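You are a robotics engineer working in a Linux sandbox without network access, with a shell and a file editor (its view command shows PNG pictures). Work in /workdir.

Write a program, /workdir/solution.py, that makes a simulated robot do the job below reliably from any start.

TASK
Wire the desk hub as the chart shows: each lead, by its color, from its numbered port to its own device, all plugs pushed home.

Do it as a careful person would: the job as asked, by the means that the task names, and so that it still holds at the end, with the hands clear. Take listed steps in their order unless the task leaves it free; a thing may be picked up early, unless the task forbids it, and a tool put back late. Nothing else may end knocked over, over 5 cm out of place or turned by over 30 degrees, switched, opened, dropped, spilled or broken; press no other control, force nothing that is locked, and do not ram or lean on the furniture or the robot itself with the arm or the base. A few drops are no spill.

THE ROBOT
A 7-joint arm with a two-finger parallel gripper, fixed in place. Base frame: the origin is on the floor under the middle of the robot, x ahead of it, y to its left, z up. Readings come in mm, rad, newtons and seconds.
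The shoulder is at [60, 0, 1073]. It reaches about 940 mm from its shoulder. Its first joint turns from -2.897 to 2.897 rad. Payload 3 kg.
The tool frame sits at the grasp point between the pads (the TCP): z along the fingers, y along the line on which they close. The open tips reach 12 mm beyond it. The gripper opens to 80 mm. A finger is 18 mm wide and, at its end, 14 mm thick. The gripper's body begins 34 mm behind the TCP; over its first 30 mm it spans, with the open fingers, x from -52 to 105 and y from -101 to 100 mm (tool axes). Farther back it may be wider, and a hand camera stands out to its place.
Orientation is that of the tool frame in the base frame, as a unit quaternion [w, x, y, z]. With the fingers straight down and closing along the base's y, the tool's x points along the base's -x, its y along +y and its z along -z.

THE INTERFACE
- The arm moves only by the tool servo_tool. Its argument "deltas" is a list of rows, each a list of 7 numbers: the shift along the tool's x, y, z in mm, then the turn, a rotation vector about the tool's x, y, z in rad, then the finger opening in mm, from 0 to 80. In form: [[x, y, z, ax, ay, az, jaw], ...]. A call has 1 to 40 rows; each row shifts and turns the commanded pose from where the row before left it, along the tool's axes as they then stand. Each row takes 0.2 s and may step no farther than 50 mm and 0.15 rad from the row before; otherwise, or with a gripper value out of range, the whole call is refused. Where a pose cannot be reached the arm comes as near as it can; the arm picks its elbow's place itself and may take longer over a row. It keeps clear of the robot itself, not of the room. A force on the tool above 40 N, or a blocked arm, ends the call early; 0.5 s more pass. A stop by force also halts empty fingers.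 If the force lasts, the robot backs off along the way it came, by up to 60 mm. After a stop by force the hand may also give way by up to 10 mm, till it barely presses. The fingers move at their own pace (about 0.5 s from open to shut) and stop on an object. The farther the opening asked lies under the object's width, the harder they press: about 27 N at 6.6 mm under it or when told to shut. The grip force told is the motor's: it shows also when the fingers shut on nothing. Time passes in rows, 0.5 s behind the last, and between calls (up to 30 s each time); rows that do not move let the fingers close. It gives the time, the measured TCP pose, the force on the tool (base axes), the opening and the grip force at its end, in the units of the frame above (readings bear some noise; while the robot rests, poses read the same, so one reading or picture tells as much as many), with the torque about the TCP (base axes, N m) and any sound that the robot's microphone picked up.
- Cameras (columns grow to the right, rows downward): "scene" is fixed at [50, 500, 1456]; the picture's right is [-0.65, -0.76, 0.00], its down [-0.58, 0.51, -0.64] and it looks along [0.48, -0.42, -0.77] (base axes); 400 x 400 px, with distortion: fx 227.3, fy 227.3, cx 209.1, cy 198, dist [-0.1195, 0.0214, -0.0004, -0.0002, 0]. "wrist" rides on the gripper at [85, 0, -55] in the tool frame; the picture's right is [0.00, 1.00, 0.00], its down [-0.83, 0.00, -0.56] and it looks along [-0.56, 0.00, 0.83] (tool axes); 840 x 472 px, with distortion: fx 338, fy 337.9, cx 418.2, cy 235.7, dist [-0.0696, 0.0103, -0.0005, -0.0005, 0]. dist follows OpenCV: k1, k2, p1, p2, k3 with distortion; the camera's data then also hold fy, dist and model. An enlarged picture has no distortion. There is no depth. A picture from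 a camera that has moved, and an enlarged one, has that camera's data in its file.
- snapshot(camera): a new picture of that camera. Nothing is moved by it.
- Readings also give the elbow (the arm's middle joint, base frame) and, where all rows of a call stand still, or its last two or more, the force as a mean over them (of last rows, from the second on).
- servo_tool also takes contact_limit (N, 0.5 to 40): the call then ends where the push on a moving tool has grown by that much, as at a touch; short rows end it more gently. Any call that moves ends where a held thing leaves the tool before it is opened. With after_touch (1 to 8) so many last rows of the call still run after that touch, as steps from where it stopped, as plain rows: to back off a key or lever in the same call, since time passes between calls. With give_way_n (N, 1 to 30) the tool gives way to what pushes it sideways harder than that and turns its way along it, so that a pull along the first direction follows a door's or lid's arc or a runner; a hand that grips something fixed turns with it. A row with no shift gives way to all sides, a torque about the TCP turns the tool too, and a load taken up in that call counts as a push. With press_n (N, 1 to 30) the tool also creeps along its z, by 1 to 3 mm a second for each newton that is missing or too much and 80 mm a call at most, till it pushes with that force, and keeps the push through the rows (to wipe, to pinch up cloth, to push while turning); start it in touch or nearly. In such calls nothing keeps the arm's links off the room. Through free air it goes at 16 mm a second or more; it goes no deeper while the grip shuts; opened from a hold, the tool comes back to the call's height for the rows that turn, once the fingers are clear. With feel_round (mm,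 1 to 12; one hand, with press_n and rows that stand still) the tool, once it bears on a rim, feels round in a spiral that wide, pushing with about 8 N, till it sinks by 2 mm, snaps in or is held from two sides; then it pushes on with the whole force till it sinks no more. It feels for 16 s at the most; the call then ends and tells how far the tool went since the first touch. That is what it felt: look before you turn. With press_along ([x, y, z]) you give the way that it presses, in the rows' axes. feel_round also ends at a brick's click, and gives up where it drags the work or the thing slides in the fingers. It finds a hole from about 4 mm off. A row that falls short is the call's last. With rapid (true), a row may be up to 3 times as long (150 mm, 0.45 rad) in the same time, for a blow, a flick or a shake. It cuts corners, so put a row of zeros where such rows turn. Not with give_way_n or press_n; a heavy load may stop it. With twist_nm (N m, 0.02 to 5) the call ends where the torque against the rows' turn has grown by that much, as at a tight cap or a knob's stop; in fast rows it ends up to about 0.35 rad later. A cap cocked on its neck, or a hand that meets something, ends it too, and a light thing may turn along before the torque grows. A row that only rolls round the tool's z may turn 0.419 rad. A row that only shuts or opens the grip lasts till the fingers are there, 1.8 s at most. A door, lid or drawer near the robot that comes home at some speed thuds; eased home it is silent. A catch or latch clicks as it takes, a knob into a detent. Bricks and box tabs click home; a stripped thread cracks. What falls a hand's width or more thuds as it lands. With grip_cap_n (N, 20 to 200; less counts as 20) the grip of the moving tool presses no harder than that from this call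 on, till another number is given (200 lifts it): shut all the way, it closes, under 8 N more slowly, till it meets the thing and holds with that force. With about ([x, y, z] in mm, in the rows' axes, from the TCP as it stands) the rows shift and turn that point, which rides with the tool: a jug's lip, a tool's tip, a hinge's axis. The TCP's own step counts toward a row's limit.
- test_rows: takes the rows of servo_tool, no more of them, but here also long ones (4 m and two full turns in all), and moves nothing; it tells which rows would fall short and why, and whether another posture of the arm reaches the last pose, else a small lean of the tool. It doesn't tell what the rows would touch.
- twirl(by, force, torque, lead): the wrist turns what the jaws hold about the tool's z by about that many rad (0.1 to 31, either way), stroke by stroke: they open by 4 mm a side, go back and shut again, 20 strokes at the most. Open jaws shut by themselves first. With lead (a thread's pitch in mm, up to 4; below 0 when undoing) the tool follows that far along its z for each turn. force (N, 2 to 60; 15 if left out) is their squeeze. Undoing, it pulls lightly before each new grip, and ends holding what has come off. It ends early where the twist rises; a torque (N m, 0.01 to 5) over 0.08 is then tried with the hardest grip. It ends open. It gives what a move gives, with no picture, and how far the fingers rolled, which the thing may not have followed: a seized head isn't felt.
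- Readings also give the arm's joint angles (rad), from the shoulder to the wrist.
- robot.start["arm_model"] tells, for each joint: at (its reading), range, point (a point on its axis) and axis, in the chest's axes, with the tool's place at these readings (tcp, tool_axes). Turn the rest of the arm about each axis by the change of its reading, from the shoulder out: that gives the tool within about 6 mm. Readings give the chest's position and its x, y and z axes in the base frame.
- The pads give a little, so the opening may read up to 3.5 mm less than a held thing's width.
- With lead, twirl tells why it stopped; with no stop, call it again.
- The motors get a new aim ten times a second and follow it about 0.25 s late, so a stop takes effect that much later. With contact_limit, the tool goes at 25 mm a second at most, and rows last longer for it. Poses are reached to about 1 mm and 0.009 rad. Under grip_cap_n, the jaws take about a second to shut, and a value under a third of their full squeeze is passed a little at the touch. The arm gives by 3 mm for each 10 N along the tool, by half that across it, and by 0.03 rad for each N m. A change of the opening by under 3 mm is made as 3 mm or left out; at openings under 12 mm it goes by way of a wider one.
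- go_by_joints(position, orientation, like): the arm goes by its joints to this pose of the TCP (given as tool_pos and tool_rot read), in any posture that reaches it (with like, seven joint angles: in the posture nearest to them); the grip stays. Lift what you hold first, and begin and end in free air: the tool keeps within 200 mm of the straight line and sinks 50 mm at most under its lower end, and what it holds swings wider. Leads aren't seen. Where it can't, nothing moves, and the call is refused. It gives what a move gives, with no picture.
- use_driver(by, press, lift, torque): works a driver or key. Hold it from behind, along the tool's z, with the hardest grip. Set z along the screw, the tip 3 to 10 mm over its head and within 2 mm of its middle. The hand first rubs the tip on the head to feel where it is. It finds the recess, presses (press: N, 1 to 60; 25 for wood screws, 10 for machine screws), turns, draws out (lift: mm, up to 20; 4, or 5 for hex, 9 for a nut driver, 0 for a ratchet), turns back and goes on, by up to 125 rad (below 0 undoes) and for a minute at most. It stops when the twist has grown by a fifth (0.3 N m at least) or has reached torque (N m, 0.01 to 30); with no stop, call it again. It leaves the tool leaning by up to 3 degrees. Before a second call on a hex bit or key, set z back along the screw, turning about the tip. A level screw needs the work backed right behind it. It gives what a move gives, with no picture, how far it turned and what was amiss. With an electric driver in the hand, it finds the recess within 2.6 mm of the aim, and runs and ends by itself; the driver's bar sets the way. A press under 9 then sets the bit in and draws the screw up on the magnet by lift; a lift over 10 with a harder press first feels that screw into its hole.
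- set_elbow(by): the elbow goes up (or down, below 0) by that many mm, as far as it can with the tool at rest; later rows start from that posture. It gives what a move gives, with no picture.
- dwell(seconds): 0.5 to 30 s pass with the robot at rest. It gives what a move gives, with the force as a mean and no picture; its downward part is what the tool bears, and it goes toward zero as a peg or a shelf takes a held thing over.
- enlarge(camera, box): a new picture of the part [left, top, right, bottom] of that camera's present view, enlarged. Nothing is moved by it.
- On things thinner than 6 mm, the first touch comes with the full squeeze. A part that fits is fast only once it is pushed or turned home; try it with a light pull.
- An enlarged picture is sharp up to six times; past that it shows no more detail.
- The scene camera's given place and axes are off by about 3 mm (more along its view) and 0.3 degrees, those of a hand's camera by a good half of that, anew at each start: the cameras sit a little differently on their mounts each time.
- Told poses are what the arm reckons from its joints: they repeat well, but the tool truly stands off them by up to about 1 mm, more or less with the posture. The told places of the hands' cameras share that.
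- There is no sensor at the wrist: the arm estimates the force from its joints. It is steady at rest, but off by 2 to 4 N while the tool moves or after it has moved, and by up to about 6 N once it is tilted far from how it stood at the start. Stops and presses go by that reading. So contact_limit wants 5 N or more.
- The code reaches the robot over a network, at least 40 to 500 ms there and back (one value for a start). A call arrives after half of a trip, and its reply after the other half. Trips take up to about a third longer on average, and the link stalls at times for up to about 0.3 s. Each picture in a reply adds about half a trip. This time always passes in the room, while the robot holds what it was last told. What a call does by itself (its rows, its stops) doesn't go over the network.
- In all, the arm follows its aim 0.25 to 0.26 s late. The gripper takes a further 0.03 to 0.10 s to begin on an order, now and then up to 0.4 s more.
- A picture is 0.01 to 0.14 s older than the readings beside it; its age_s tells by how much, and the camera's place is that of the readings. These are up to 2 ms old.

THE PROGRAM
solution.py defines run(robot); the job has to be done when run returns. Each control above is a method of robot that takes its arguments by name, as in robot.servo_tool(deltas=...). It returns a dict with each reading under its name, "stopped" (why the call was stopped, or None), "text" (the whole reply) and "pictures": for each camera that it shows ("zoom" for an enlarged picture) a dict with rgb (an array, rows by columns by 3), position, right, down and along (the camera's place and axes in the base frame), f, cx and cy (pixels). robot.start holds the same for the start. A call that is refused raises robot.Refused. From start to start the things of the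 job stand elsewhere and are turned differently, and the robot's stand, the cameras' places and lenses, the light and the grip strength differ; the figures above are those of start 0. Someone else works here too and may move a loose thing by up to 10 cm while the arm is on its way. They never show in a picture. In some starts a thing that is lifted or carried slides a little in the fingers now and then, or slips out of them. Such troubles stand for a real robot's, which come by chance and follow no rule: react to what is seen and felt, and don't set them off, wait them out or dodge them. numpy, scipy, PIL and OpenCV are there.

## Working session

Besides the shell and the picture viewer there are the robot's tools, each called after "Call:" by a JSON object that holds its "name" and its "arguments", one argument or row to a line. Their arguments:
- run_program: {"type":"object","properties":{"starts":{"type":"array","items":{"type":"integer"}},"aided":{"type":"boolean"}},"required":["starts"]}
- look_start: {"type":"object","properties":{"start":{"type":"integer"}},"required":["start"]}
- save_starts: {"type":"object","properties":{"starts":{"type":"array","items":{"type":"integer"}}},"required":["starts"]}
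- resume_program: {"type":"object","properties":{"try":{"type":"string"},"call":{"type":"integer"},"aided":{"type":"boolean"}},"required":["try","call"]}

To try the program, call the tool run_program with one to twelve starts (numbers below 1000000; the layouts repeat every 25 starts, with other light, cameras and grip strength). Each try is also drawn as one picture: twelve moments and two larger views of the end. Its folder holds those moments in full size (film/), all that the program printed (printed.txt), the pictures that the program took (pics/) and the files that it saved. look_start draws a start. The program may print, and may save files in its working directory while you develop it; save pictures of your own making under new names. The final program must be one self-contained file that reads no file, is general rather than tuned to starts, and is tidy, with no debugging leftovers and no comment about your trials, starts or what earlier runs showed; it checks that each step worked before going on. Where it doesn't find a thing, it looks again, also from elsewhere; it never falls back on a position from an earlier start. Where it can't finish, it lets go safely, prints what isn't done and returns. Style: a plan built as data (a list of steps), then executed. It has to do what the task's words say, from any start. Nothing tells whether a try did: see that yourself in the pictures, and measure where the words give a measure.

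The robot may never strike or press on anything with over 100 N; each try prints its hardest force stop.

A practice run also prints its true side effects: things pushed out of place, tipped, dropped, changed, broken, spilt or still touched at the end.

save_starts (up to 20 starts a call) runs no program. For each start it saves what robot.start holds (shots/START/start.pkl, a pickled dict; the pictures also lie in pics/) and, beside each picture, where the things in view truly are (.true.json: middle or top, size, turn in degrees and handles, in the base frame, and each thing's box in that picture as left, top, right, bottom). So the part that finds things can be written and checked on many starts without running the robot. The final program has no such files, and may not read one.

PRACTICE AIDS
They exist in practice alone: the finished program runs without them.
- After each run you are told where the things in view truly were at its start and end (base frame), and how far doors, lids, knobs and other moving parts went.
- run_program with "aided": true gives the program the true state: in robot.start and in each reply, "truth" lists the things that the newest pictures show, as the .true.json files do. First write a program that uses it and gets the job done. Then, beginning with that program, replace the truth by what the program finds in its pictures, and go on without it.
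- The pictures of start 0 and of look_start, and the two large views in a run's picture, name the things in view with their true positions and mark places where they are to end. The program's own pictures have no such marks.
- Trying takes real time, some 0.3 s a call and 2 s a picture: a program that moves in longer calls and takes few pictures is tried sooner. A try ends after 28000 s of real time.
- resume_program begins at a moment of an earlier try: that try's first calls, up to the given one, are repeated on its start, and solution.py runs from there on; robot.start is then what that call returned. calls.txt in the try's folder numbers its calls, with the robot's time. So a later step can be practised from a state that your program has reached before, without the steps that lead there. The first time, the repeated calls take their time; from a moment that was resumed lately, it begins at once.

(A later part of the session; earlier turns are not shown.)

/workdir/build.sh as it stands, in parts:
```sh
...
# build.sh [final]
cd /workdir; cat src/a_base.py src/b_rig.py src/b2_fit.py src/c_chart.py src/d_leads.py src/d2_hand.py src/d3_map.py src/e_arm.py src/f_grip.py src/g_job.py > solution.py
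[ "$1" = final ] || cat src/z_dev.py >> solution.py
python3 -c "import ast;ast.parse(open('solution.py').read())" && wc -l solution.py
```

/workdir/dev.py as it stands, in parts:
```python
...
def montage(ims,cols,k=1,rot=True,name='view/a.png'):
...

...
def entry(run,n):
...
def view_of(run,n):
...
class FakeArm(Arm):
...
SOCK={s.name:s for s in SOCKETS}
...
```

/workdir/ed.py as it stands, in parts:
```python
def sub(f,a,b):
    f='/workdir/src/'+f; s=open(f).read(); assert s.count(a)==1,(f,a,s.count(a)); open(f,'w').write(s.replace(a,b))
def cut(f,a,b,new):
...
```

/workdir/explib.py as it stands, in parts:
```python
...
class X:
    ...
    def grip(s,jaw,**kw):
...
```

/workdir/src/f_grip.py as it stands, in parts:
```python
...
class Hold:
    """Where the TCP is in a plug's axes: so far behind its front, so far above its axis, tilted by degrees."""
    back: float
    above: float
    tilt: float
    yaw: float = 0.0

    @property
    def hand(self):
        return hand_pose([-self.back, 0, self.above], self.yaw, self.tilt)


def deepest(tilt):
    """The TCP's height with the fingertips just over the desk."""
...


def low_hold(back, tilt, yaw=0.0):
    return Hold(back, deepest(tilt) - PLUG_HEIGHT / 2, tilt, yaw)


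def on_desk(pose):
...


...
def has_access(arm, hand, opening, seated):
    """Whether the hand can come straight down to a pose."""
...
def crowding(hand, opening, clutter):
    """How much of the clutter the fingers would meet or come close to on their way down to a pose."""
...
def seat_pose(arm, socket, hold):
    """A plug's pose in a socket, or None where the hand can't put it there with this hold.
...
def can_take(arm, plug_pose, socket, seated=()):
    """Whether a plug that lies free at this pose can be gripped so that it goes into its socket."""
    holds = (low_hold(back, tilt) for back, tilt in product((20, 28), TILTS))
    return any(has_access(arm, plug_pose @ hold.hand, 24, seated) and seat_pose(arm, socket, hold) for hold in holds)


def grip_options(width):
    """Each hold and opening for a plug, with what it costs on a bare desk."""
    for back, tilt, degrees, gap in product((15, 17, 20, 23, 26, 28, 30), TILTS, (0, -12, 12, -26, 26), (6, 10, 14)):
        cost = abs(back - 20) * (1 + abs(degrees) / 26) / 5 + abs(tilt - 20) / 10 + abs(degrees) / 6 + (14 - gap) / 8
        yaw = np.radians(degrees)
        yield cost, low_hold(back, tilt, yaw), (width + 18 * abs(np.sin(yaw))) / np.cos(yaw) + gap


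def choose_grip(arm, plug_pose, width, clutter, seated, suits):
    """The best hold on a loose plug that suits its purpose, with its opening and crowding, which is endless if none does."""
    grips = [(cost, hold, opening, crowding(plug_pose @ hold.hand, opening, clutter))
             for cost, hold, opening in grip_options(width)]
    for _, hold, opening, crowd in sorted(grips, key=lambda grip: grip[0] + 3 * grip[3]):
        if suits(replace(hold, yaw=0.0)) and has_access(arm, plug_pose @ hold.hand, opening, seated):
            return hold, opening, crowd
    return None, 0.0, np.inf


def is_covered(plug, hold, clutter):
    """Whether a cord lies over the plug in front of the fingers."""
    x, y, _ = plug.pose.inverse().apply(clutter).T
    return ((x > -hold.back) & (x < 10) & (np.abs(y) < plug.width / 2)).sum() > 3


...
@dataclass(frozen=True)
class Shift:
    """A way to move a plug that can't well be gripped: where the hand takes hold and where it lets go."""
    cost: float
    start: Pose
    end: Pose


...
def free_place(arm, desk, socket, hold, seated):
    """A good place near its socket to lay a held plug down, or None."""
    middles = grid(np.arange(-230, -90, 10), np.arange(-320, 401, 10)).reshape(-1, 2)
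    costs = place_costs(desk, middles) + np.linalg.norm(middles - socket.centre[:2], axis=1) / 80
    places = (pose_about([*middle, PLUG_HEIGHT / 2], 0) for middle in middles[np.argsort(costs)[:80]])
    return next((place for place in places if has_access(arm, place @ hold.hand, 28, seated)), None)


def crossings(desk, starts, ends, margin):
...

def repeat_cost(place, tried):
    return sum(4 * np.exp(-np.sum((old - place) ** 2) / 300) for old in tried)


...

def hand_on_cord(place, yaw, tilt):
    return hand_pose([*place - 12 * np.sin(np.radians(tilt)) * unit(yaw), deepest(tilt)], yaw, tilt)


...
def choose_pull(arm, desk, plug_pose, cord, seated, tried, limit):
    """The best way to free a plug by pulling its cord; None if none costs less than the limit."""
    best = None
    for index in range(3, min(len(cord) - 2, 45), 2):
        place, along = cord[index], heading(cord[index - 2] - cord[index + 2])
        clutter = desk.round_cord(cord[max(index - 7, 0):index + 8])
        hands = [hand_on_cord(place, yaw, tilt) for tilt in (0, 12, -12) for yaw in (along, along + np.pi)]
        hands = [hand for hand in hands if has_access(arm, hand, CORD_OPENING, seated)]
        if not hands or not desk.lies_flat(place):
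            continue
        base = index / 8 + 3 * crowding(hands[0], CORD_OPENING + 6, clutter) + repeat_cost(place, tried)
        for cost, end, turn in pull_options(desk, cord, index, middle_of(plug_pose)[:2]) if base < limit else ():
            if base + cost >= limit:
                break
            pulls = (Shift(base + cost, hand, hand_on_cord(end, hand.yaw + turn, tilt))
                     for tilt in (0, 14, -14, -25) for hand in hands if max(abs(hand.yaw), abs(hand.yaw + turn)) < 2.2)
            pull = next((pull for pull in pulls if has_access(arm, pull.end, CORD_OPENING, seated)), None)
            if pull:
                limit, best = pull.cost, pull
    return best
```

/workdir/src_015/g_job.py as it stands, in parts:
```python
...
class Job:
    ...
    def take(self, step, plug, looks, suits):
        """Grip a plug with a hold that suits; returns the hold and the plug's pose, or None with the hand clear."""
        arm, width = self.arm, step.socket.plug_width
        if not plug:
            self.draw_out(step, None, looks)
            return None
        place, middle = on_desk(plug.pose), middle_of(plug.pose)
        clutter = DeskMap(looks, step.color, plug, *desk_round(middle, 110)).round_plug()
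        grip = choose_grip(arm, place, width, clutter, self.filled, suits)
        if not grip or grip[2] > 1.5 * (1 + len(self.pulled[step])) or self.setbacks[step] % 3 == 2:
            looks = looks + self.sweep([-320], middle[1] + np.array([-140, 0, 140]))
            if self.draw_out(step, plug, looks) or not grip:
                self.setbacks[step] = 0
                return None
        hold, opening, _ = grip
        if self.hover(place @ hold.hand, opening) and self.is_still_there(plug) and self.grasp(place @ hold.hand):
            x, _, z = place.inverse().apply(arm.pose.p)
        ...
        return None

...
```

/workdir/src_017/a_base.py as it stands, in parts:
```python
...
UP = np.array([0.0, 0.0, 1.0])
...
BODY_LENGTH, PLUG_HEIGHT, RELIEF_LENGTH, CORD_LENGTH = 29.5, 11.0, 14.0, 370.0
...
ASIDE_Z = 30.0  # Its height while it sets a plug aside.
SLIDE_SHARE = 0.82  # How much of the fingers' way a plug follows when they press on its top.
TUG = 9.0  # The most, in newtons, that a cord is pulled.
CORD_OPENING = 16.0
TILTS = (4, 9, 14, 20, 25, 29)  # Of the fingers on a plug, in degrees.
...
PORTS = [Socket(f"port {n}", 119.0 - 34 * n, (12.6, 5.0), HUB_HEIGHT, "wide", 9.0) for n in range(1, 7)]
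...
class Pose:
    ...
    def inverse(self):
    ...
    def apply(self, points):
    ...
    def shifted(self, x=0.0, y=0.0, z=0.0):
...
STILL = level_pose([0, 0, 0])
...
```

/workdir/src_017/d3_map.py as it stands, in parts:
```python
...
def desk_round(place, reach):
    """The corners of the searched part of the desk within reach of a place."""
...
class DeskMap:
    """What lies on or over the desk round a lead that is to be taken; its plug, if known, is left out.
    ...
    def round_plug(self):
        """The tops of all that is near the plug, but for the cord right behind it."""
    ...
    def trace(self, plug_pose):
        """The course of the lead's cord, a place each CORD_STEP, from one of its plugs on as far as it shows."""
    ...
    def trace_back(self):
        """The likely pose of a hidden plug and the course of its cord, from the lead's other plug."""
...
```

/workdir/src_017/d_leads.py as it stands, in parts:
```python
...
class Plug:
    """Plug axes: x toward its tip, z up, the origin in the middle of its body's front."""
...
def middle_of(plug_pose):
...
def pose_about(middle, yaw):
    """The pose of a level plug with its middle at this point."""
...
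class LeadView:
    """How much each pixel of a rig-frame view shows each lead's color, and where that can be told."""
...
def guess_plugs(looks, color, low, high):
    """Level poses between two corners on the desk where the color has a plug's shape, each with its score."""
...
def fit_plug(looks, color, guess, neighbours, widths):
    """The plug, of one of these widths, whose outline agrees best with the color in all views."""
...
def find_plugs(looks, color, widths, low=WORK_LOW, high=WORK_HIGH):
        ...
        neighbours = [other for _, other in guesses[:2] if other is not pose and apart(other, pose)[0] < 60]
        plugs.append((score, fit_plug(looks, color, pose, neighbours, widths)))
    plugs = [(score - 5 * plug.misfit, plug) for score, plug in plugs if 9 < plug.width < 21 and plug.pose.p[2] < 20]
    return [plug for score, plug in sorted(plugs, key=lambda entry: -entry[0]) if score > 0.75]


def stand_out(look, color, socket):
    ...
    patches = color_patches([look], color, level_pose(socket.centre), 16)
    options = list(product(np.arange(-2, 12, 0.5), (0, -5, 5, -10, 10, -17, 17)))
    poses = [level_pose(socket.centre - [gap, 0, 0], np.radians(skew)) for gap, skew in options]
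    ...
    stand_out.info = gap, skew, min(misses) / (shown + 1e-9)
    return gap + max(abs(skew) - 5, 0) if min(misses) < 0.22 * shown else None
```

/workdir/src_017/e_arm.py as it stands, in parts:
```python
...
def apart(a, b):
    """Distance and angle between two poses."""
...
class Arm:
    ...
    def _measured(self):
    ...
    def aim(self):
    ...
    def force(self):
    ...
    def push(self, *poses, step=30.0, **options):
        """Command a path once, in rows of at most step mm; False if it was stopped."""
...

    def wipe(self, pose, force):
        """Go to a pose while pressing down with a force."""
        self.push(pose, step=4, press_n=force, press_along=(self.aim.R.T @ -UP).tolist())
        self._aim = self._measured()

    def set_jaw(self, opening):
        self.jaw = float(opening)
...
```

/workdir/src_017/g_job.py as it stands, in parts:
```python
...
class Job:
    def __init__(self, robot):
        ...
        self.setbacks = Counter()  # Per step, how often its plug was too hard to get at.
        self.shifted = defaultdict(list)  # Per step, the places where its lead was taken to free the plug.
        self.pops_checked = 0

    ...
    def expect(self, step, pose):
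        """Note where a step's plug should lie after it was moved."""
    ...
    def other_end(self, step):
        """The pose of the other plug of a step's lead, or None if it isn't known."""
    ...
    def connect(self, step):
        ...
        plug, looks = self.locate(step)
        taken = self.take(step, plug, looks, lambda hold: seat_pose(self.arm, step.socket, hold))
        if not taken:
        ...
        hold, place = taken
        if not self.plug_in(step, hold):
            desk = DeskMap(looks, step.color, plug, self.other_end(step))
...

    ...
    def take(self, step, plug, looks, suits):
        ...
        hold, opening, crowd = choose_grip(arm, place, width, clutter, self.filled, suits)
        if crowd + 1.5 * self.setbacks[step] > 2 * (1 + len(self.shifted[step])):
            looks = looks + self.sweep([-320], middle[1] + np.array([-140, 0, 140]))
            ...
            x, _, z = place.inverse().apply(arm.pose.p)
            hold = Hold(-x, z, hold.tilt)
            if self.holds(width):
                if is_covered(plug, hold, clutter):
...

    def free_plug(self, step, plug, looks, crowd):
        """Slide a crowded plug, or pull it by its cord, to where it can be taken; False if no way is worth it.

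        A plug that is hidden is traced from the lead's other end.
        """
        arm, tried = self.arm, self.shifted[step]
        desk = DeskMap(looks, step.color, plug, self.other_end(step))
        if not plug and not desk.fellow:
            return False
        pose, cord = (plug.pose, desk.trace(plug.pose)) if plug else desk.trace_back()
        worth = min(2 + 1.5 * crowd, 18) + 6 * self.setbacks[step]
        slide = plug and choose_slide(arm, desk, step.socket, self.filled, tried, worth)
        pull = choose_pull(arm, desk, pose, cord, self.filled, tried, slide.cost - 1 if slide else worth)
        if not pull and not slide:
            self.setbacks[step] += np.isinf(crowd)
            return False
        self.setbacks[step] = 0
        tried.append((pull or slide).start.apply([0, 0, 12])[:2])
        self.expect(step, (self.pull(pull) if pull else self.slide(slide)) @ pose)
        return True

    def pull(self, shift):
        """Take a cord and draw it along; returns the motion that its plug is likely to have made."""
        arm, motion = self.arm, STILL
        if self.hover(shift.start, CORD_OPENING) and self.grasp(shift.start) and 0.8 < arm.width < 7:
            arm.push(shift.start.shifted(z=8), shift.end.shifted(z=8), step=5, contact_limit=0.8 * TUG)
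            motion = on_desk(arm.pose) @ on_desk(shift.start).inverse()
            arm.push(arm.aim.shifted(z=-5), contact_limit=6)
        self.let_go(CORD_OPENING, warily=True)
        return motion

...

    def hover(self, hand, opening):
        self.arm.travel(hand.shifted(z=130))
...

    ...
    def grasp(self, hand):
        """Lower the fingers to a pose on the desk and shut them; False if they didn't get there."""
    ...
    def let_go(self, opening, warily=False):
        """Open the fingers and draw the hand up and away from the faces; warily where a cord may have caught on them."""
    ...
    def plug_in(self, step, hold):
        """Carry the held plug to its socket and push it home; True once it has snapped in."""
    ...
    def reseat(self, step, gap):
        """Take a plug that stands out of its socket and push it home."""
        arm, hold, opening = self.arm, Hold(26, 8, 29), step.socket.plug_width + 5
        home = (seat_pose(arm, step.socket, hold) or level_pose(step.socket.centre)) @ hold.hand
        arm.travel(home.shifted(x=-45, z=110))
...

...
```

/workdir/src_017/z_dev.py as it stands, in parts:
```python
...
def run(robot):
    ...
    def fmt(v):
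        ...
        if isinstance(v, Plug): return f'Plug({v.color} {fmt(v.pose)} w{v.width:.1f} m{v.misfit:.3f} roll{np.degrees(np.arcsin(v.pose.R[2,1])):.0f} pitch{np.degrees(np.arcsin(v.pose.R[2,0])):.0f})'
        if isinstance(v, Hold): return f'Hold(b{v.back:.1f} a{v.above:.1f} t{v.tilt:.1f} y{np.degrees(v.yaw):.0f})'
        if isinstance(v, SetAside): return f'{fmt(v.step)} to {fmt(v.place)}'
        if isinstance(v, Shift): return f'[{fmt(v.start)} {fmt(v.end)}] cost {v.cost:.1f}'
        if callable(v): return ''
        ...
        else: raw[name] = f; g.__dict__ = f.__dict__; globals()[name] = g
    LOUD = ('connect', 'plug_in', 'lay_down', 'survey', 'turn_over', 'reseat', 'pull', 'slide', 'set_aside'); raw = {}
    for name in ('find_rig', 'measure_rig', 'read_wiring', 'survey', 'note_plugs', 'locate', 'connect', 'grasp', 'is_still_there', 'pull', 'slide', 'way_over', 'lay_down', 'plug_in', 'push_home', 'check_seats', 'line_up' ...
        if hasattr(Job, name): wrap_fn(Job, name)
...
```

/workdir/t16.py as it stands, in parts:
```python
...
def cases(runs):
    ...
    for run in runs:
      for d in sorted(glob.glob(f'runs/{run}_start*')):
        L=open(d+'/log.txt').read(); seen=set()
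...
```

```bash
cd /workdir && cat > /tmp/e.py <<'EOF'
import sys; sys.path.insert(0,'/workdir')
from ed import *
sub('a_base.py','''SLIDE_SHARE = 0.82  # How much of the fingers' way a plug follows when they press on its top.
''','''OVER_CORDS = 4.5  # So much higher the fingertips stay to take a plug beside a cord that lies on the desk.
''')
sub('e_arm.py','''    def wipe(self, pose, force):
        """Go to a pose while pressing down with a force."""
        self.push(pose, step=4, press_n=force, press_along=(self.aim.R.T @ -UP).tolist())
        self._aim = self._measured()

''','')
sub('f_grip.py','''    """Where the TCP is in a plug's axes: so far behind its front, so far above its axis, tilted by degrees."""
    back: float
    above: float
    tilt: float
    yaw: float = 0.0
''','''    """Where the TCP is in a plug's axes: so far behind its front, so far above its axis, tilted by degrees.

    A shallow hold takes only the plug's upper half: enough to carry it, but not to push it home.
    """
    back: float
    above: float
    tilt: float
    yaw: float = 0.0
    shallow: bool = False
''')
sub('f_grip.py','''def low_hold(back, tilt, yaw=0.0):
    return Hold(back, deepest(tilt) - PLUG_HEIGHT / 2, tilt, yaw)
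''','''def desk_hold(back, tilt, yaw=0.0, shallow=False):
    return Hold(back, deepest(tilt) - PLUG_HEIGHT / 2 + OVER_CORDS * shallow, tilt, yaw, shallow)
''')
sub('f_grip.py','holds = (low_hold(back, tilt)','holds = (desk_hold(back, tilt)')
cut('f_grip.py','def grip_options(width):','def is_covered','''def grip_options(width):
    """Each hold and opening for a plug, with what it costs on a bare desk."""
    for back, tilt, degrees, gap in product((15, 17, 20, 23, 26, 28, 30), TILTS, (0, -12, 12, -26, 26), (6, 10, 14)):
        cost = abs(back - 20) * (1 + abs(degrees) / 26) / 5 + abs(degrees) / 6 + (14 - gap) / 8
        yaw = np.radians(degrees)
        opening = (width + 18 * abs(np.sin(yaw))) / np.cos(yaw) + gap
        yield cost + abs(tilt - 20) / 10, desk_hold(back, tilt, yaw), opening
        if back < 25:
            yield cost + 6 + tilt / 12, desk_hold(back, tilt, yaw, shallow=True), opening


def choose_grip(arm, plug_pose, width, clutter, seated, suits):
    """The best hold on a loose plug that suits its purpose, with its opening and crowding (endless if none suits)."""
    raised = clutter[clutter[:, 2] > 2 * OVER_CORDS]
    grips = [(cost, hold, opening, crowding(plug_pose @ hold.hand, opening, raised if hold.shallow else clutter))
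             for cost, hold, opening in grip_options(width)]
    for _, hold, opening, crowd in sorted(grips, key=lambda grip: grip[0] + 3 * grip[3]):
        if suits(replace(hold, yaw=0.0)) and has_access(arm, plug_pose @ hold.hand, opening, seated):
            return hold, opening, crowd
    return None, 0.0, np.inf


''')
sub('f_grip.py','''class Shift:
    """A way to move a plug that can't well be gripped: where the hand takes hold and where it lets go."""
    cost: float
''','''class Pull:
    """A way to move a plug that can't well be gripped: where the hand takes its cord and where it lets go."""
    cost: float
''')
sub('f_grip.py','''    return next((place for place in places if has_access(arm, place @ hold.hand, 28, seated)), None)
''','''    return next((place for place in places
                 if has_access(arm, place @ hold.hand, 28, seated) and can_take(arm, place, socket, seated)), None)
''')
cut('f_grip.py','def repeat_cost(place, tried):','def hand_on_cord','')
sub('f_grip.py','''        base = index / 8 + 3 * crowding(hands[0], CORD_OPENING + 6, clutter) + repeat_cost(place, tried)
''','''        repeats = sum(np.exp(-np.sum((old - place) ** 2) / 300) for old in tried)
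        base = index / 8 + 3 * crowding(hands[0], CORD_OPENING + 6, clutter) + 4 * repeats
''')
sub('f_grip.py','pulls = (Shift(','pulls = (Pull(')
sub('g_job.py','''        self.shifted = defaultdict(list)  # Per step, the places where its lead was taken to free the plug.''','''        self.pulled = defaultdict(list)  # Per step, the places where its cord was taken to free the plug.''')
sub('g_job.py','''lambda hold: seat_pose(self.arm, step.socket, hold))''','''lambda hold: hold.shallow or seat_pose(self.arm, step.socket, hold))''')
sub('g_job.py','''        if not self.plug_in(step, hold):''','''        if hold.shallow or not self.plug_in(step, hold):''')
sub('g_job.py','len(self.shifted[step])','len(self.pulled[step])')
sub('g_job.py','''            hold = Hold(-x, z, hold.tilt)
''','''            hold = replace(hold, back=-x, above=z, yaw=0.0)
''')
cut('g_job.py','    def free_plug(self','    def hover(','''    def free_plug(self, step, plug, looks, crowd):
        """Pull a crowded plug by its cord to where it can be taken; False if no way is worth it.

        A plug that is hidden is traced from the lead's other end.
        """
        desk = DeskMap(looks, step.color, plug, self.other_end(step))
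        if not plug and not desk.fellow:
            return False
        pose, cord = (plug.pose, desk.trace(plug.pose)) if plug else desk.trace_back()
        worth = min(2 + 1.5 * crowd, 18) + 6 * self.setbacks[step]
        pull = choose_pull(self.arm, desk, pose, cord, self.filled, self.pulled[step], worth)
        if not pull:
            self.setbacks[step] += np.isinf(crowd)
            return False
        self.setbacks[step] = 0
        self.pulled[step].append(pull.start.apply([0, 0, 12])[:2])
        self.expect(step, self.draw_cord(pull) @ pose)
        return True

    def draw_cord(self, pull):
        """Take a cord and draw it along; returns the motion that its plug is likely to have made."""
        arm, motion = self.arm, STILL
        if self.hover(pull.start, CORD_OPENING) and self.grasp(pull.start) and 0.8 < arm.width < 7:
            arm.push(pull.start.shifted(z=8), pull.end.shifted(z=8), step=5, contact_limit=0.8 * TUG)
            motion = on_desk(arm.pose) @ on_desk(pull.start).inverse()
            arm.push(arm.aim.shifted(z=-5), contact_limit=6)
        self.let_go(CORD_OPENING, warily=True)
        return motion

''')
sub('g_job.py','''        arm, hold, opening = self.arm, Hold(26, 8, 29), step.socket.plug_width + 5
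''','''        arm, hold = self.arm, Hold(26, 8, 29)
        opening = step.socket.plug_width + (5 if step.socket in PORTS else 18)
''')
sub('d_leads.py','''        plugs.append((score, fit_plug(looks, color, pose, neighbours, widths)))
''','''        plug = fit_plug(looks, color, pose, neighbours, widths)
        if plug.misfit > 0.02:
            about_face = fit_plug(looks, color, pose_about(middle_of(pose), pose.yaw + np.pi), neighbours, widths)
            plug = about_face if about_face.misfit < 0.6 * plug.misfit else plug
        plugs.append((score, plug))
''')
sub('d_leads.py','(0, -5, 5, -10, 10, -17, 17)','(0, -4, 4, -8, 8, -12, 12, -17, 17)')
sub('d_leads.py','return gap + max(abs(skew) - 5, 0) if','return gap + 1.5 * max(abs(skew) - 4, 0) if')
# dev logger
sub('z_dev.py','isinstance(v, Shift)','isinstance(v, Pull)')
sub('z_dev.py',"y{np.degrees(v.yaw):.0f})'\n        if isinstance(v, SetAside)","y{np.degrees(v.yaw):.0f}{\"S\" * v.shallow})'\n        if isinstance(v, SetAside)")
sub('z_dev.py',"'reseat', 'pull', 'slide', 'set_aside')","'reseat', 'draw_cord', 'set_aside')")
sub('z_dev.py',"'pull', 'slide', 'way_over'","'draw_cord', 'way_over'")
EOF
python3 /tmp/e.py && ./build.sh final && cat sm.py && cat dev.py && cat t18.py
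```

```text
1600 solution.py
import sys,re
run=sys.argv[1]; bad='-b' in sys.argv
for st in [a for a in sys.argv[2:] if a[0]!='-']:
    print('==',st); L=open(f'runs/{run}_start{st}/log.txt').read().split('\n'); cur=None; ok=[]
    def flush():
        global cur
        if cur:
            s=' '.join(cur)
            clean=not re.search(r'POP|STOP|tug|survey|LOST|MISS|PULL|SLIDE|CROWD|FAIL|feel',s); nm=cur[0].split()[1]; nm=nm[0]+re.sub('ort|~.*','',nm.split('>')[1])[:2]
            if bad and clean and s.endswith('OK'): ok.append(nm+('=' if '~' in s else ''))
            elif bad and clean and '~' in s and 'lay_down' in s: ok.append(nm+'~')
            else:
                if ok: print('   ok:',' '.join(ok)); ok.clear()
                print(s)
        cur=None
    for l in L:
        m=re.match(r'> #(\d+) (?:connect|set_aside) \[ (\S+?)(?: to \[\s*(\S+)\s+(\S+) .*)?\]',l)
        if m: flush(); cur=[f'{m[1]} {m[2]}'+(f'~to({float(m[3]):.0f},{float(m[4]):.0f})' if m[3] else '')]; phase=''; continue
        if 'check_seats' in l:
            flush(); g=re.findall(r'(\w+>\w+):(\S+?)[ }]',l); print('   seats',re.search(r'#\d+',l)[0],' '.join(f'{a}:{b}' for a,b in g if b=='None' or float(b)>3.4)); continue
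        if re.search('Error|Traceback',l): print(l[:200])
        if cur is None:
            if ' pop' in l and l.strip().startswith('#'): print('   POP',l[:70])
            continue
        if m:=re.search(r'locate  -> \[Plug\(\w+ \[\s*(\S+)\s+(\S+)\s+(\S+?)\s*\]@(\S+) w(\S+) m(\S+)',l): cur.append(f'({float(m[1]):.0f},{float(m[2]):.0f},{float(m[3]):.0f}@{m[4]} m{m[6][1:]})')
        elif 'locate  -> [None' in l: cur.append('NOTFOUND')
        elif m:=re.search(r'truth #\d+ in plug axes \[\s*(\S+)\s+(\S+)\s+(\S+?)\s*\] dyaw (\S+)',l):
            if abs(float(m[2]))>2 or abs(float(m[1])+16)>4 or abs(float(m[4]))>6: cur.append(f'ERR[{m[1]},{m[2]},{m[3]},{m[4]}]')
        elif m:=re.search(r'choose_grip  -> (\[None|\[Hold\(b(\d+)\S* a\S+ t(\d+)\S* y(\S+)\) (\d+)\S* (\S+)\])',l): cur.append('NOGRIP' if m[1]=='[None' else f'b{m[2]}t{m[3]}y{m[4]}'+(f' CROWD{float(m[6]):.0f}' if float(m[6])>1.5 else ''))
        elif m:=re.search(r'> #(\d+) (pull|slide) \[ (.*) cost (\S+?)\]',l): cur.append(f'{m[2].upper()}#{m[1]} '+re.sub(r'\[\s*(-?\d+)\.\d*\s+(-?\d+)\.\d*\s+\S+\s*\]',r'\1,\2',m[3])+' c'+m[4])
        elif 'survey [' in l: cur.append('survey')
        elif 'is_still_there  -> False' in l: cur.append('MOVED')
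        elif 'is_covered  -> True' in l: cur.append('cov')
        elif m:=re.search(r'grasp  -> (\w+)',l): cur.append('w'+w if m[1]=='True' else f'blocked z{z}')
        elif m:=re.search(r'fit_held_plug .*slip \[\s*(\S+)\s+(\S+)\s+(\S+?)\s*\] pitch (\S+) edges (\S+)',l):
            v=[float(x) for x in m.groups()]
            if abs(v[0])>3.5 or abs(v[1])>1.2 or abs(v[2]-.4)>1.5 or abs(v[3])>3.5 or v[4]<.03: cur.append('H[%.0f,%.1f,%.1f,p%.0f,e%.2f]'%tuple(v))
        elif 'line_up  -> None' in l: cur.append('ASKEW')
        elif 'push_home  -> False' in l: cur.append('MISS')
        elif 'carry  -> False' in l: cur.append('CARRYFAIL')
        elif m:=re.search(r'truth #\d+ at (.*)',l): cur.append('true'+m[1])
        elif m:=re.search(r'> #\d+ (plug_in|lay_down|turn_over|reseat)',l): phase=m[1]; cur.append(m[1]) if m[1]!='plug_in' else 0
        elif m:=re.search(r'(connect|set_aside)  -> (\w+)',l): cur.append('OK' if m[2]=='True' else 'x')
        elif m:=re.match(r'\s+#(\d+) t\d+ \w+ p\[\s*(\S+)\s+(\S+)\s+(\S+?)\s*\] F\[(.*?)\] w(\S+)',l):
            w=m[6]; z=m[4]
            if ' pop' in l: cur.append(f'POP#{m[1]}')
            if 'feel_round' in l: cur.append('feel')
            if 'passed its limit' in l: cur.append(f'STOP#{m[1]}')
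            if 'left the tool' in l: cur.append(f'LOST#{m[1]}')
            if re.search("'contact_limit': (9.0|7.2)",l) and 'stopped' in l and 'left the' not in l: cur.append(f'tug#{m[1]}')
    flush()
    if ok: print('   ok:',' '.join(ok))
import pickle,sys,time
import glob,os,json
for f in sorted(glob.glob('/workdir/src/[a-g]*.py'),key=lambda f:f.replace('2_','~').replace('3_','~~')): exec(compile(open(f).read(),f,'exec'))
np.set_printoptions(precision=2,suppress=True,linewidth=200)
PAL=dict(red=(255,0,0),orange=(255,140,0),yellow=(255,255,0),green=(0,200,0),blue=(40,80,255),white=(255,255,255))
def paint(L):
    im=sum(L.masks[c][...,None]*np.array(PAL[c]) for c in COLORS)
    return np.where(L.known[...,None]>.5,im,im*.4+50)
def montage(ims,cols,k=1,rot=True,name='view/a.png'):
    ims=[cv2.resize(np.clip(i[::-1,::-1] if rot else i,0,255).astype(np.uint8),None,fx=k,fy=k,interpolation=cv2.INTER_AREA if k<1 else cv2.INTER_CUBIC) for i in ims]
    h=max(i.shape[0] for i in ims); w=max(i.shape[1] for i in ims)
    ims=[np.pad(i,((0,h-i.shape[0]+2),(0,w-i.shape[1]+2),(0,0)),constant_values=90) for i in ims]
    while len(ims)%cols: ims.append(np.zeros_like(ims[0]))
    cv2.imwrite('/workdir/'+name,np.vstack([np.hstack(ims[i:i+cols]) for i in range(0,len(ims),cols)])[:,:,::-1])

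import pv
_P={}
def entry(run,n):
    if run not in _P: _P[run]=pv.pics(run)
    return _P[run][n]
def view_of(run,n):
    f,e=entry(run,n); d=json.load(open(f[:-4]+'.json')); d['rgb']=cv2.imread(f)[:,:,::-1]
    return View(d).moved(Pose(*e['frame']),Pose(*e['mount']))
class FakeArm(Arm):
    def __init__(self,frame): self.frame=frame
SOCK={s.name:s for s in SOCKETS}
WIRING={c:(SOCK[f'port {i+1}'],SOCK[d]) for i,(c,d) in enumerate(zip('red white yellow green blue orange'.split(),'DRIVE LIGHT CARDS MIC FAN VIDEO'.split()))}
def draw_clutter(plug,clutter,grip=None,label='',k=1.5):
    im=np.zeros((260,260,3),np.uint8)+60; p=plug.pose.apply([-15,0,0])
    f=lambda q:(int(130-(q[1]-p[1])*k),int(130-(q[0]-p[0])*k))
    for q in clutter: cv2.circle(im,f(q),1,(255,255,255),-1)
    w=plug.width; poly=lambda pts,c:cv2.polylines(im,[np.array([f(q) for q in pts])],True,c,1)
    poly(plug.pose.apply([[0,w/2,0],[0,-w/2,0],[-29.5,-w/2,0],[-29.5,w/2,0]]),(255,0,0))
    if grip:
        for pose,o,c in zip(grip_poses(plug,grip),(grip.entry_opening,grip.opening),((0,255,0),(0,200,255))):
            for sg in(-1,1): poly(pose.apply([[a,sg*b,12] for a,b in((-9,o/2),(9,o/2),(9,o/2+14),(-9,o/2+14))]),c)
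    cv2.putText(im,label,(4,16),0,.45,(255,255,0),1); return im
# t18.py RUN start:n ... : replay free_plug's choice on logged looks
from dev import *
import re
ims=[]
for a in sys.argv[2:]:
    st,n=a.split(':'); r=f'{sys.argv[1]}_start{st}'; L=open(f'runs/{r}/log.txt').read()
    m=re.search(rf'> #{n} draw_out \[ (\w+)>(\w+) .*?\[((?:v\d+ ?)+)\]',L); col=m[1]; sock=SOCK[m[2].replace('port','port ')]; ns=[int(x) for x in re.findall(r'\d+',m[3])]
    done=[(x[1],SOCK[x[2].replace('port','port ')]) for x in re.finditer(r'> #\d+ connect \[ (\w+)>(\w+)\](?:(?!> #\d+ connect).)*?connect  -> True',L[:m.start()],re.S)]
    seated=[s for _,s in done]; looks=[LeadView(view_of(r,k),seated) for k in ns]; e=entry(r,ns[0])[1]; arm=FakeArm(Pose(*e['frame']))
    lo=[x for x in pickle.load(open(f'runs/{r}/log.pkl','rb')) if x['kind']=='locate' and x['n']<=int(n)][-1]['plug']; plug=Plug(col,Pose(lo[0],lo[1]),lo[2],0)
    fel=[level_pose(s.centre) for c,s in done if c==col] or [p.pose for p in find_plugs(looks,col,[14,17],*desk_round(plug.pose.p,200)) if apart(p.pose,plug.pose)[0]>8]
    t=time.time(); desk=DeskMap(looks,col,plug,fel[0] if fel else None); t1=time.time(); sl=choose_slide(arm,desk,sock,seated,[],30); t2=time.time(); cord=desk.trace(plug.pose); pu=choose_pull(arm,desk,plug.pose,cord,seated,[],30)
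    cl=DeskMap(looks[:3],col,plug,None,*desk_round(middle_of(plug.pose),110)).round_plug(); g=choose_grip(arm,on_desk(plug.pose),sock.plug_width,cl,seated,lambda h:seat_pose(arm,sock,h))
    print(a,col,sock.name,'crowd',round(g[2],1),g[0] and is_covered(plug,g[0],cl),'slide',sl and (round(float(sl.cost),1),(sl.end.p-sl.start.p)[:2].round().tolist(),round(np.degrees(sl.start.yaw))),'pull',pu and (round(float(pu.cost),1),(pu.end.p-pu.start.p)[:2].round().tolist()))
    im=np.zeros(desk.own.shape[:2]+(3,),np.uint8)+np.uint8(np.clip(desk._room,0,48)*1.2)[...,None]
    im[desk.foreign.any(-1)]=150; im[desk.foreign[...,4:].any(-1)]=255; im[desk.own.any(-1)]=(255,160,0); im=cv2.resize(im,None,fx=1.5,fy=1.5,interpolation=cv2.INTER_NEAREST)
    poly=lambda pts,c:cv2.polylines(im,[np.int32((np.asarray(pts)[...,:2]-desk.low)[...,::-1])],True,c,1)
    box=[[0,8,0],[0,-8,0],[-29.5,-8,0],[-29.5,8,0]]; poly(plug.pose.apply(box),(255,0,255))
    if sl: poly(plug.pose.shifted(*(sl.end.p-sl.start.p)*SLIDE_SHARE).apply(box),(0,255,0)); poly(sl.start.apply([[9,14,12],[9,-14,12],[-9,-14,12],[-9,14,12]]),(0,200,255))
    if pu: poly([pu.start.p,pu.end.p],(255,0,0))
    c=int(np.clip(plug.pose.p[1]+381-180,0,540)); im=np.ascontiguousarray(im[::-1,c:c+360][:,::-1]); cv2.putText(im,f'{a} s{sl and round(sl.cost)} p{pu and round(pu.cost)}',(4,340),0,.5,(255,255,0),1); ims.append(im)
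montage(ims,4,1,rot=False)
```

```bash
cd /workdir && sed -i 's/(pull|slide) \\\[/(pull|slide|draw_cord) \\[/; s/{m\[2\].upper()}#/PULL#/' sm.py && cat > t20.py <<'EOF'
# t20.py RUN.. : replay choose_grip on crowded cases
from dev import *
import re
from multiprocessing import Pool
C=[]
for run in sys.argv[1:]:
  for d in sorted(glob.glob(f'runs/{run}_start*')):
    L=open(d+'/log.txt').read(); seen=set()
    for m in re.finditer(r'> #(\d+) (connect|set_aside) \[ (\w+)>(\w+)((?:(?!\n> ).)*)',L,re.S):
        lo=re.search(r'#(\d+) locate  -> \[Plug.*\[v(\d+) v(\d+) v(\d+)\]',m[5]); g=re.search(r'choose_grip  -> \[(None|Hold.*?\)) \S+ (\S+)\]',m[5])
        if lo and g and float(g[2])>2 and (m[3],m[4],m[2]) not in seen:
            seen.add((m[3],m[4],m[2]))
            done=[x[2] for x in re.finditer(r'> #\d+ connect \[ (\w+)>(\w+)\](?:(?!> #\d+ connect).)*?connect  -> True',L[:m.start()],re.S)]
            C.append((d[5:],m[1],m[2],m[3],m[4],[int(lo[i]) for i in(2,3,4)],int(lo[1]),done,g[2]))
def one(c):
    r,n,kind,col,sk,ns,nl,done,old=c; S=lambda s:SOCK[s.replace('port','port ')]; sock=S(sk); seated=[S(s) for s in done]
    looks=[LeadView(view_of(r,k),seated) for k in ns]; arm=FakeArm(Pose(*entry(r,ns[0])[1]['frame']))
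    lo=[x for x in pickle.load(open(f'runs/{r}/log.pkl','rb')) if x['kind']=='locate' and x['n']==nl][-1]['plug']; plug=Plug(col,Pose(lo[0],lo[1]),lo[2],0)
    cl=DeskMap(looks,col,plug,None,*desk_round(middle_of(plug.pose),110)).round_plug(); t=time.time()
    h,o,cr=choose_grip(arm,on_desk(plug.pose),sock.plug_width,cl,seated,lambda h:h.shallow or kind!='connect' or seat_pose(arm,sock,h)); t=time.time()-t
    im=np.zeros((240,240,3),np.uint8)+40; p=middle_of(plug.pose); f=lambda q:(int(120-(q[1]-p[1])*2),int(120-(q[0]-p[0])*2))
    for q in cl: cv2.circle(im,f(q),1,(255,255,255) if q[2]>9 else (90,130,200),-1)
    poly=lambda pts,c:cv2.polylines(im,[np.array([f(q) for q in pts])],True,c,1); w=plug.width/2
    poly(plug.pose.apply([[0,w,0],[0,-w,0],[-29.5,-w,0],[-29.5,w,0]]),(255,0,255))
    if h:
        for sg in(-1,1): poly((on_desk(plug.pose)@h.hand).apply([[a,sg*b,12] for a,b in((-9,o/2),(9,o/2),(9,o/2+14),(-9,o/2+14))]),(255,255,0) if h.shallow else (0,255,0))
    cv2.putText(im,f'{r[1:3]}:{r[9:]}:{n} {kind[0]} z{plug.pose.p[2]:.0f} {float(old):.0f}>{cr:.1f}',(2,14),0,.45,(0,255,255),1); return im,t
R=Pool(2).map(one,C); print(len(R),max(t for _,t in R)); montage([i for i,_ in R],9,.8,rot=False)
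EOF
python3 t20.py 015 017
cat > t21.py <<'EOF'
# cases where the about-face wins
from t16 import *
def two(c):
    r,ns,col,hard=c
    if not hard: return []
    looks=[LeadView(view_of(r,n)) for n in ns]; cam=looks[1].view.pose.p; G=guess_plugs(looks,col,*desk_round(np.array([cam[0]+30,cam[1],0]),180)); out=[]
    es=[entry(r,n)[1] for n in ns]; fr=Pose(*es[0]['frame']); T=[fr.inverse().apply(t['centre']) for e in es for t in e['truth'] or [] if t['name'].startswith(col) and t['name'].endswith('plug')]
    for s,pose in G:
        nb=[o for _,o in G[:2] if o is not pose and apart(o,pose)[0]<60]; a=fit_plug(looks,col,pose,nb,[14,17])
        if a.misfit>.02:
            b=fit_plug(looks,col,pose_about(middle_of(pose),pose.yaw+np.pi),nb,[14,17]); t=min(T,key=lambda t:np.linalg.norm(t-middle_of(pose))) if T else np.zeros(3)
            out.append((b.misfit/a.misfit,r,ns[0],col,round(s,2),round(a.misfit,3),round(b.misfit,3),a.pose.inverse().apply(t).round(1),b.pose.inverse().apply(t).round(1)))
    return out
R=sorted([x for o in Pool(2).map(two,cases(['014','015','017']),4) for x in o],key=lambda x:x[0]); print(len(R))
for x in R[:22]: print('%.2f'%x[0],*x[1:])
EOF
python3 t21.py
```

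```text
60 0.78666090965271
38
0.06 014_start14 165 red 1.3 0.054 0.003 [-14.3   0.2  -0.8] [-17.   -0.1  -0.8]
0.10 014_start14 153 red 1.32 0.05 0.005 [-14.4   0.2  -0.5] [-16.9  -0.2  -0.6]
0.26 017_start7 322 red 1.05 0.02 0.005 [-13.7   0.3   0.1] [-16.2  -0.2   0.3]
0.59 017_start8 555 green 1.25 0.077 0.045 [-14.2  -0.1   0.4] [-16.4   0.    0.5]
0.67 015_start14 387 blue 0.94 0.053 0.035 [-109.3   25.6    0.1] [ 70.3 -26.7   0.8]
0.77 017_start12 510 orange 0.93 0.036 0.028 [-176.  -139.4    2.7] [143.2 126.8  10.6]
1.00 014_start0 145 white 1.17 0.027 0.027 [-14.8   0.2  -0.8] [-14.6  -0.1  -0.7]
1.00 017_start8 1019 green 1.26 0.083 0.083 [-15.2   0.9  -1.1] [-15.6  -0.8  -0.9]
1.01 014_start0 151 white 1.23 0.028 0.029 [-14.4  -0.3  -0.6] [-14.9   0.3  -0.4]
1.01 015_start13 444 white 1.15 0.058 0.059 [-15.2   0.   -1.6] [-13.7   0.1  -0.8]
1.06 015_start8 475 white 1.17 0.023 0.024 [-14.3   0.6  -1.8] [-15.   -0.7  -1.8]
1.07 015_start13 536 white 1.2 0.042 0.045 [-14.4   1.7   0.5] [-14.7  -1.5   0.3]
1.08 017_start8 1038 green 1.26 0.062 0.067 [-14.4   0.6  -1.3] [-18.9  -0.9  -0.8]
1.14 015_start13 511 white 1.0 0.023 0.027 [-16.2  -0.5  -0.6] [-13.    0.4  -0.5]
1.14 017_start8 969 green 1.17 0.084 0.095 [-15.2   1.3  -1.3] [-16.2  -1.3  -1.1]
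1.17 017_start12 153 orange 1.28 0.068 0.08 [-15.9   0.6  -0.4] [-14.7  -0.6  -0.2]
1.20 017_start8 632 green 1.31 0.102 0.122 [-16.2   0.9  -0.6] [-15.3  -0.9  -0.3]
1.20 015_start8 469 white 1.04 0.023 0.027 [-14.4   1.6  -1.8] [-14.9  -1.   -1.7]
1.22 017_start12 398 green 1.18 0.043 0.053 [-15.1  -0.    0.3] [-15.6  -0.2   1.2]
1.28 017_start8 1173 green 1.15 0.036 0.047 [-14.4   0.3   0. ] [-18.   -0.2  -0.4]
1.32 017_start8 1078 green 1.28 0.04 0.052 [-14.6   1.2  -0.3] [-17.8  -1.3  -0. ]
1.33 017_start8 1152 green 1.25 0.036 0.048 [-14.4  -0.3  -0.4] [-18.3   0.3  -0.2]
```

View /workdir/view/a.png

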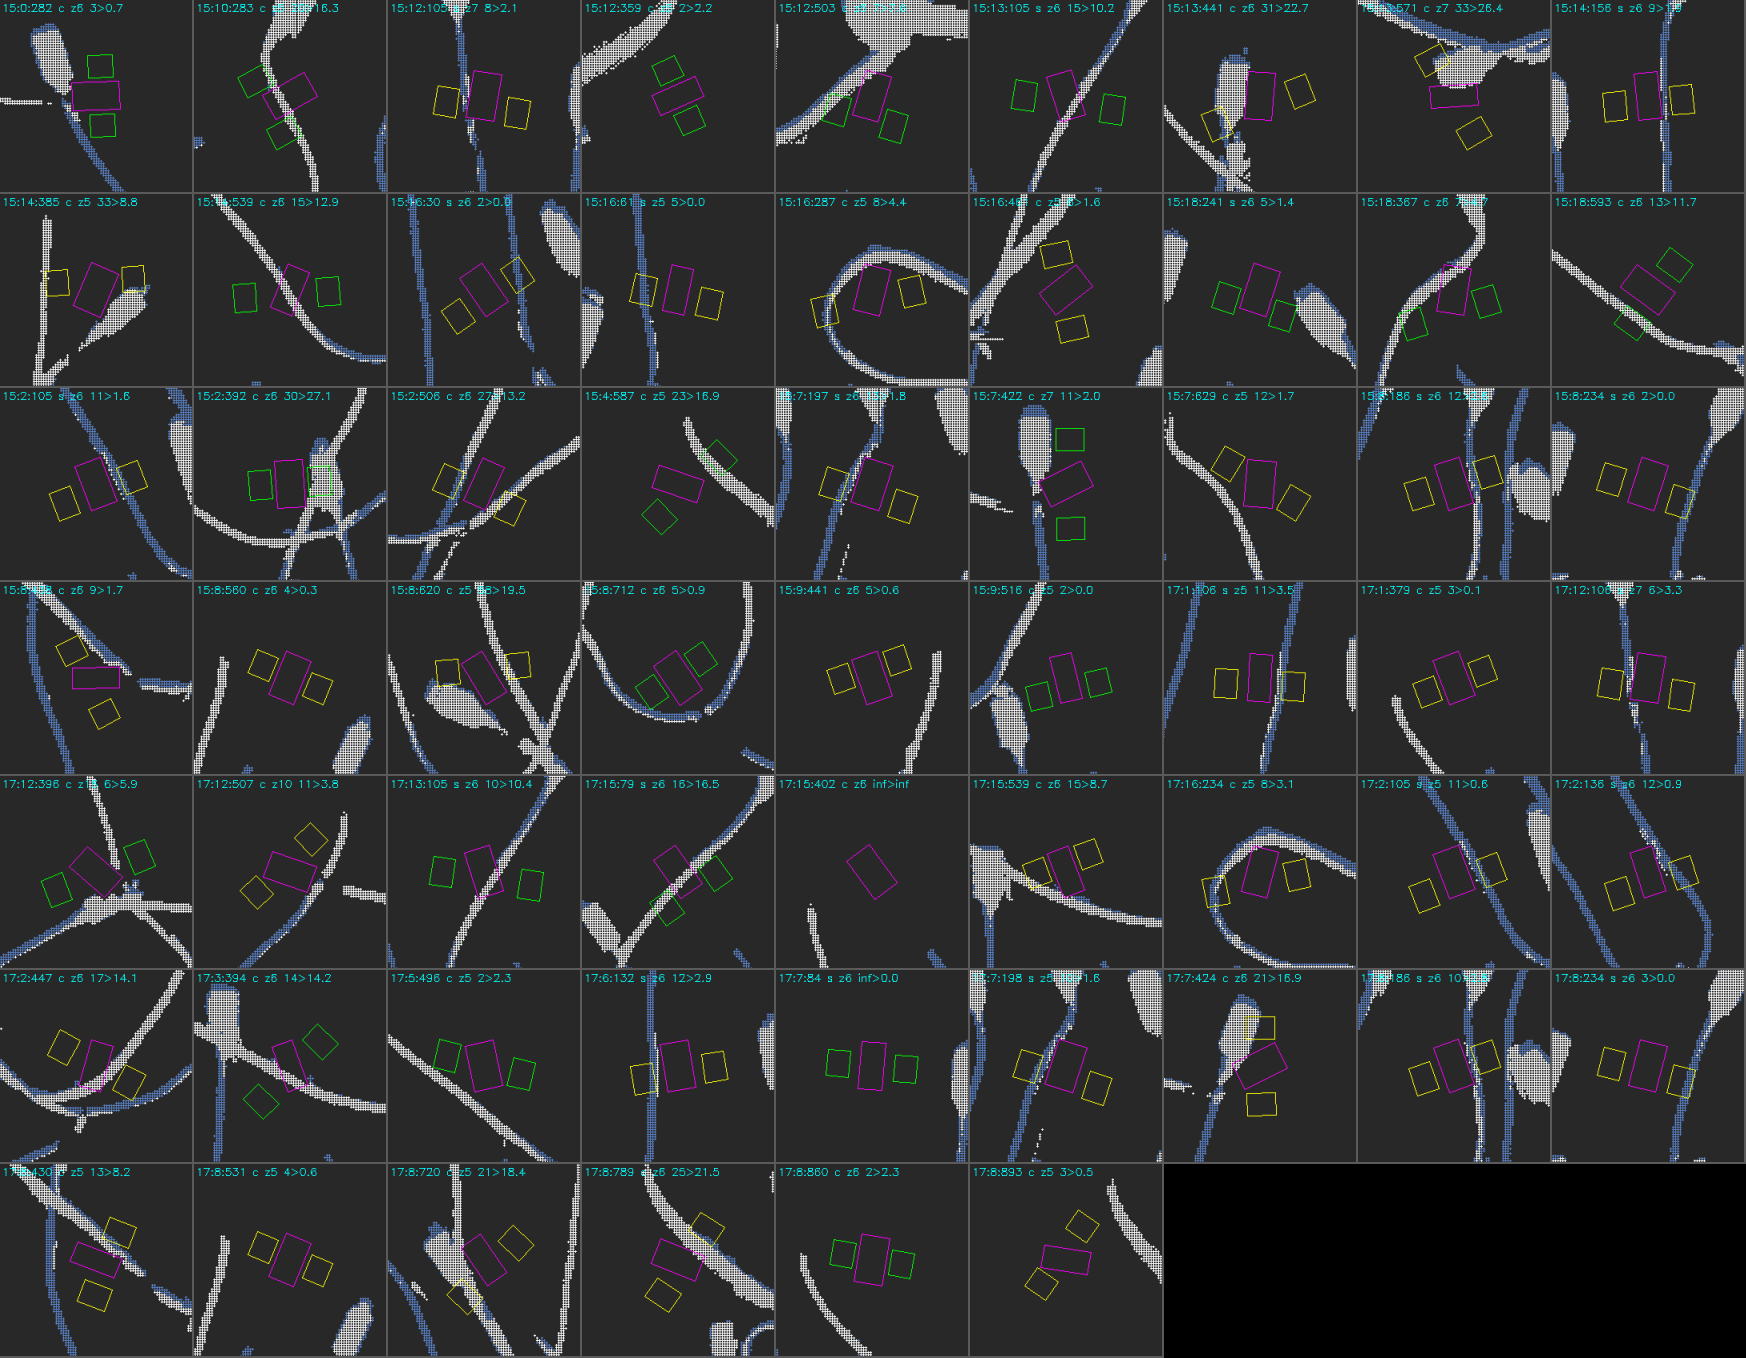

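```bash
cd /workdir && for d in runs/015_start*; do s=${d##*start}; python3 sm.py 015 $s | grep -E 'CROWD([4-9]|[0-9][0-9])' | sed "s/^/$s: /" | sed -E 's/~to\([^)]*\)/~/; s/ m\.[0-9]+//' | cut -c1-125; done; grep -h 'choose_pull' runs/015_start*/log.txt | head -3 | cut -c1-200
```

```text
0: 316 red>port1 (-127,-38,6@-88) b15t14y12 CROWD11 w16.5 H[-2,0.2,0.8,p11,e0.83] ASKEW lay_down x
0: 350 red>port1 (-128,-35,6@-87) b23t4y-12 CROWD12 w16.5 cov H[1,0.2,2.2,p11,e0.73] ASKEW lay_down x
0: 385 red>port1 (-124,-8,7@-72) b23t4y-12 CROWD13 w16.5 cov H[1,-0.0,2.0,p9,e0.57] ASKEW lay_down x
10: 283 red>port1 (-159,28,5@-61) b30t4y0 CROWD20 w2.4 x
12: 105 orange>port6~ (-97,-10,7@-9) b30t4y0 CROWD8 w2.2 x
12: 503 white>port2 (-126,118,6@-16) b30t4y12 CROWD7 w2.2 x
13: 105 white>port2~ (-91,152,6@17) b20t4y-12 CROWD15 w2.6 x
13: 441 white>port2 (-50,268,6@-4) b30t4y12 CROWD31 w3.0 x
13: 472 white>port2 (-50,270,5@8) b30t4y0 CROWD25 w2.6 x
13: 503 white>port2 (-97,279,5@41) b30t4y12 CROWD17 w2.2 x
13: 533 white>port2 (-176,221,6@112) b30t4y0 CROWD27 blocked z22.1 x
13: 571 white>LIGHT (-190,226,6@93) b30t4y0 CROWD33 w2.2 x
13: 596 white>LIGHT (-189,229,6@76) b30t4y-12 CROWD12 w2.2 x
13: 731 white>port2 (-198,210,6@128) b15t14y12 CROWD10 w16.3 OK
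14: 156 blue>FAN~ (-98,-230,6@6) b20t4y0 CROWD9 w2.2 x
14: 385 blue>port5 (-77,-201,5@-23) b15t9y12 CROWD33 w2.2 x
14: 451 blue>port5 (-147,-164,6@30) b15t9y-12 CROWD12 w2.2 x
14: 480 blue>port5 (-204,-226,6@57) b30t4y0 CROWD13 w2.2 x
14: 539 orange>VIDEO (-138,-91,6@-22) b30t4y0 CROWD15 w2.2 x
16: 61 green>MIC~ (-176,-299,5@-12) b15t29y-12 CROWD5 w2.2 x
16: 85 green>MIC~ (-252,-202,5@-77) b15t4y-12 CROWD11 w2.6 x
16: 110 green>MIC~ (-245,-156,6@-115) b23t4y0 CROWD26 blocked z23. x
16: 287 white>port2 (-92,31,5@-14) b30t4y0 CROWD8 w2.2 x
16: 310 white>port2 (-193,37,6@-24) b15t14y0 CROWD9 w2.6 x
16: 461 red>port1 (-125,16,5@-52) b30t14y12 CROWD6 w2.0 x
16: 492 red>port1 (-147,65,6@-82) b17t29y0 CROWD21 w2.0 x
18: 241 red>port1~ (-48,25,6@-18) b30t4y-12 CROWD5 w1.8 x
18: 367 blue>port5 (-129,-117,6@-9) b30t4y12 CROWD7 w1.8 x
18: 593 yellow>port3 (-114,243,6@54) b20t4y0 CROWD13 w16.0 OK
2: 105 green>port4~ (-186,-252,6@21) b28t14y0 CROWD11 w2.1 x
2: 392 green>port4 (-99,-206,6@4) b15t4y0 CROWD30 w2.4 x
2: 473 green>port4 (-174,-244,6@-27) b30t4y0 CROWD10 w2.1 x
2: 506 green>MIC (-107,-248,6@-24) b30t4y-12 CROWD27 w4.5 x
2: 530 green>MIC (-118,-232,6@13) b15t9y12 CROWD14 w2.1 x
4: 587 yellow>CARDS (-82,360,5@71) b17t29y-12 CROWD23 w13.3 OK
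7: 197 orange>port6~ (-81,-35,6@-18) b28t20y0 CROWD13 w2.5 x
7: 422 red>port1 (-142,-24,7@-64) b15t14y-12 CROWD11 blocked z25.7 x
7: 451 red>port1 (-142,-23,6@-65) b15t14y-12 CROWD10 blocked z25.4 x
7: 474 red>port1 (-142,-23,6@-65) b15t14y-12 CROWD10 blocked z25.4 x
7: 497 red>port1 (-143,-23,6@-67) b15t14y-12 CROWD8 blocked z25.6 x
7: 629 yellow>port3 (-61,275,5@-5) b15t4y-12 CROWD12 w2.3 x
7: 762 red>port1 (-102,7,6@-50) b23t4y0 CROWD13 w2.3 x
7: 792 red>port1 (-138,75,6@-62) b30t4y12 CROWD20 w2.3 x
8: 186 white>port2~ (-142,66,6@18) b20t4y0 CROWD12 w2.7 x
8: 438 white>LIGHT (-165,280,6@91) b17t29y12 CROWD9 w1.9 x
8: 467 white>LIGHT (-171,173,5@31) b30t4y0 CROWD7 w2.6 x
8: 560 green>port4 (-45,-300,6@-23) b20t29y0 CROWD4 w16.2 OK
8: 620 blue>FAN (-119,-84,5@32) b30t29y12 CROWD58 w2.4 x
8: 712 blue>port5 (-159,-201,6@34) b15t9y-12 CROWD5 w2.2 x
9: 441 green>port4 (-48,-208,6@19) b17t29y0 CROWD5 w2.2 x
  < #295 choose_pull  -> None cost 22.0 len 67
  < #329 choose_pull  -> None cost 22.0 len 75
  < #363 choose_pull  -> None cost 22.0 len 57
```

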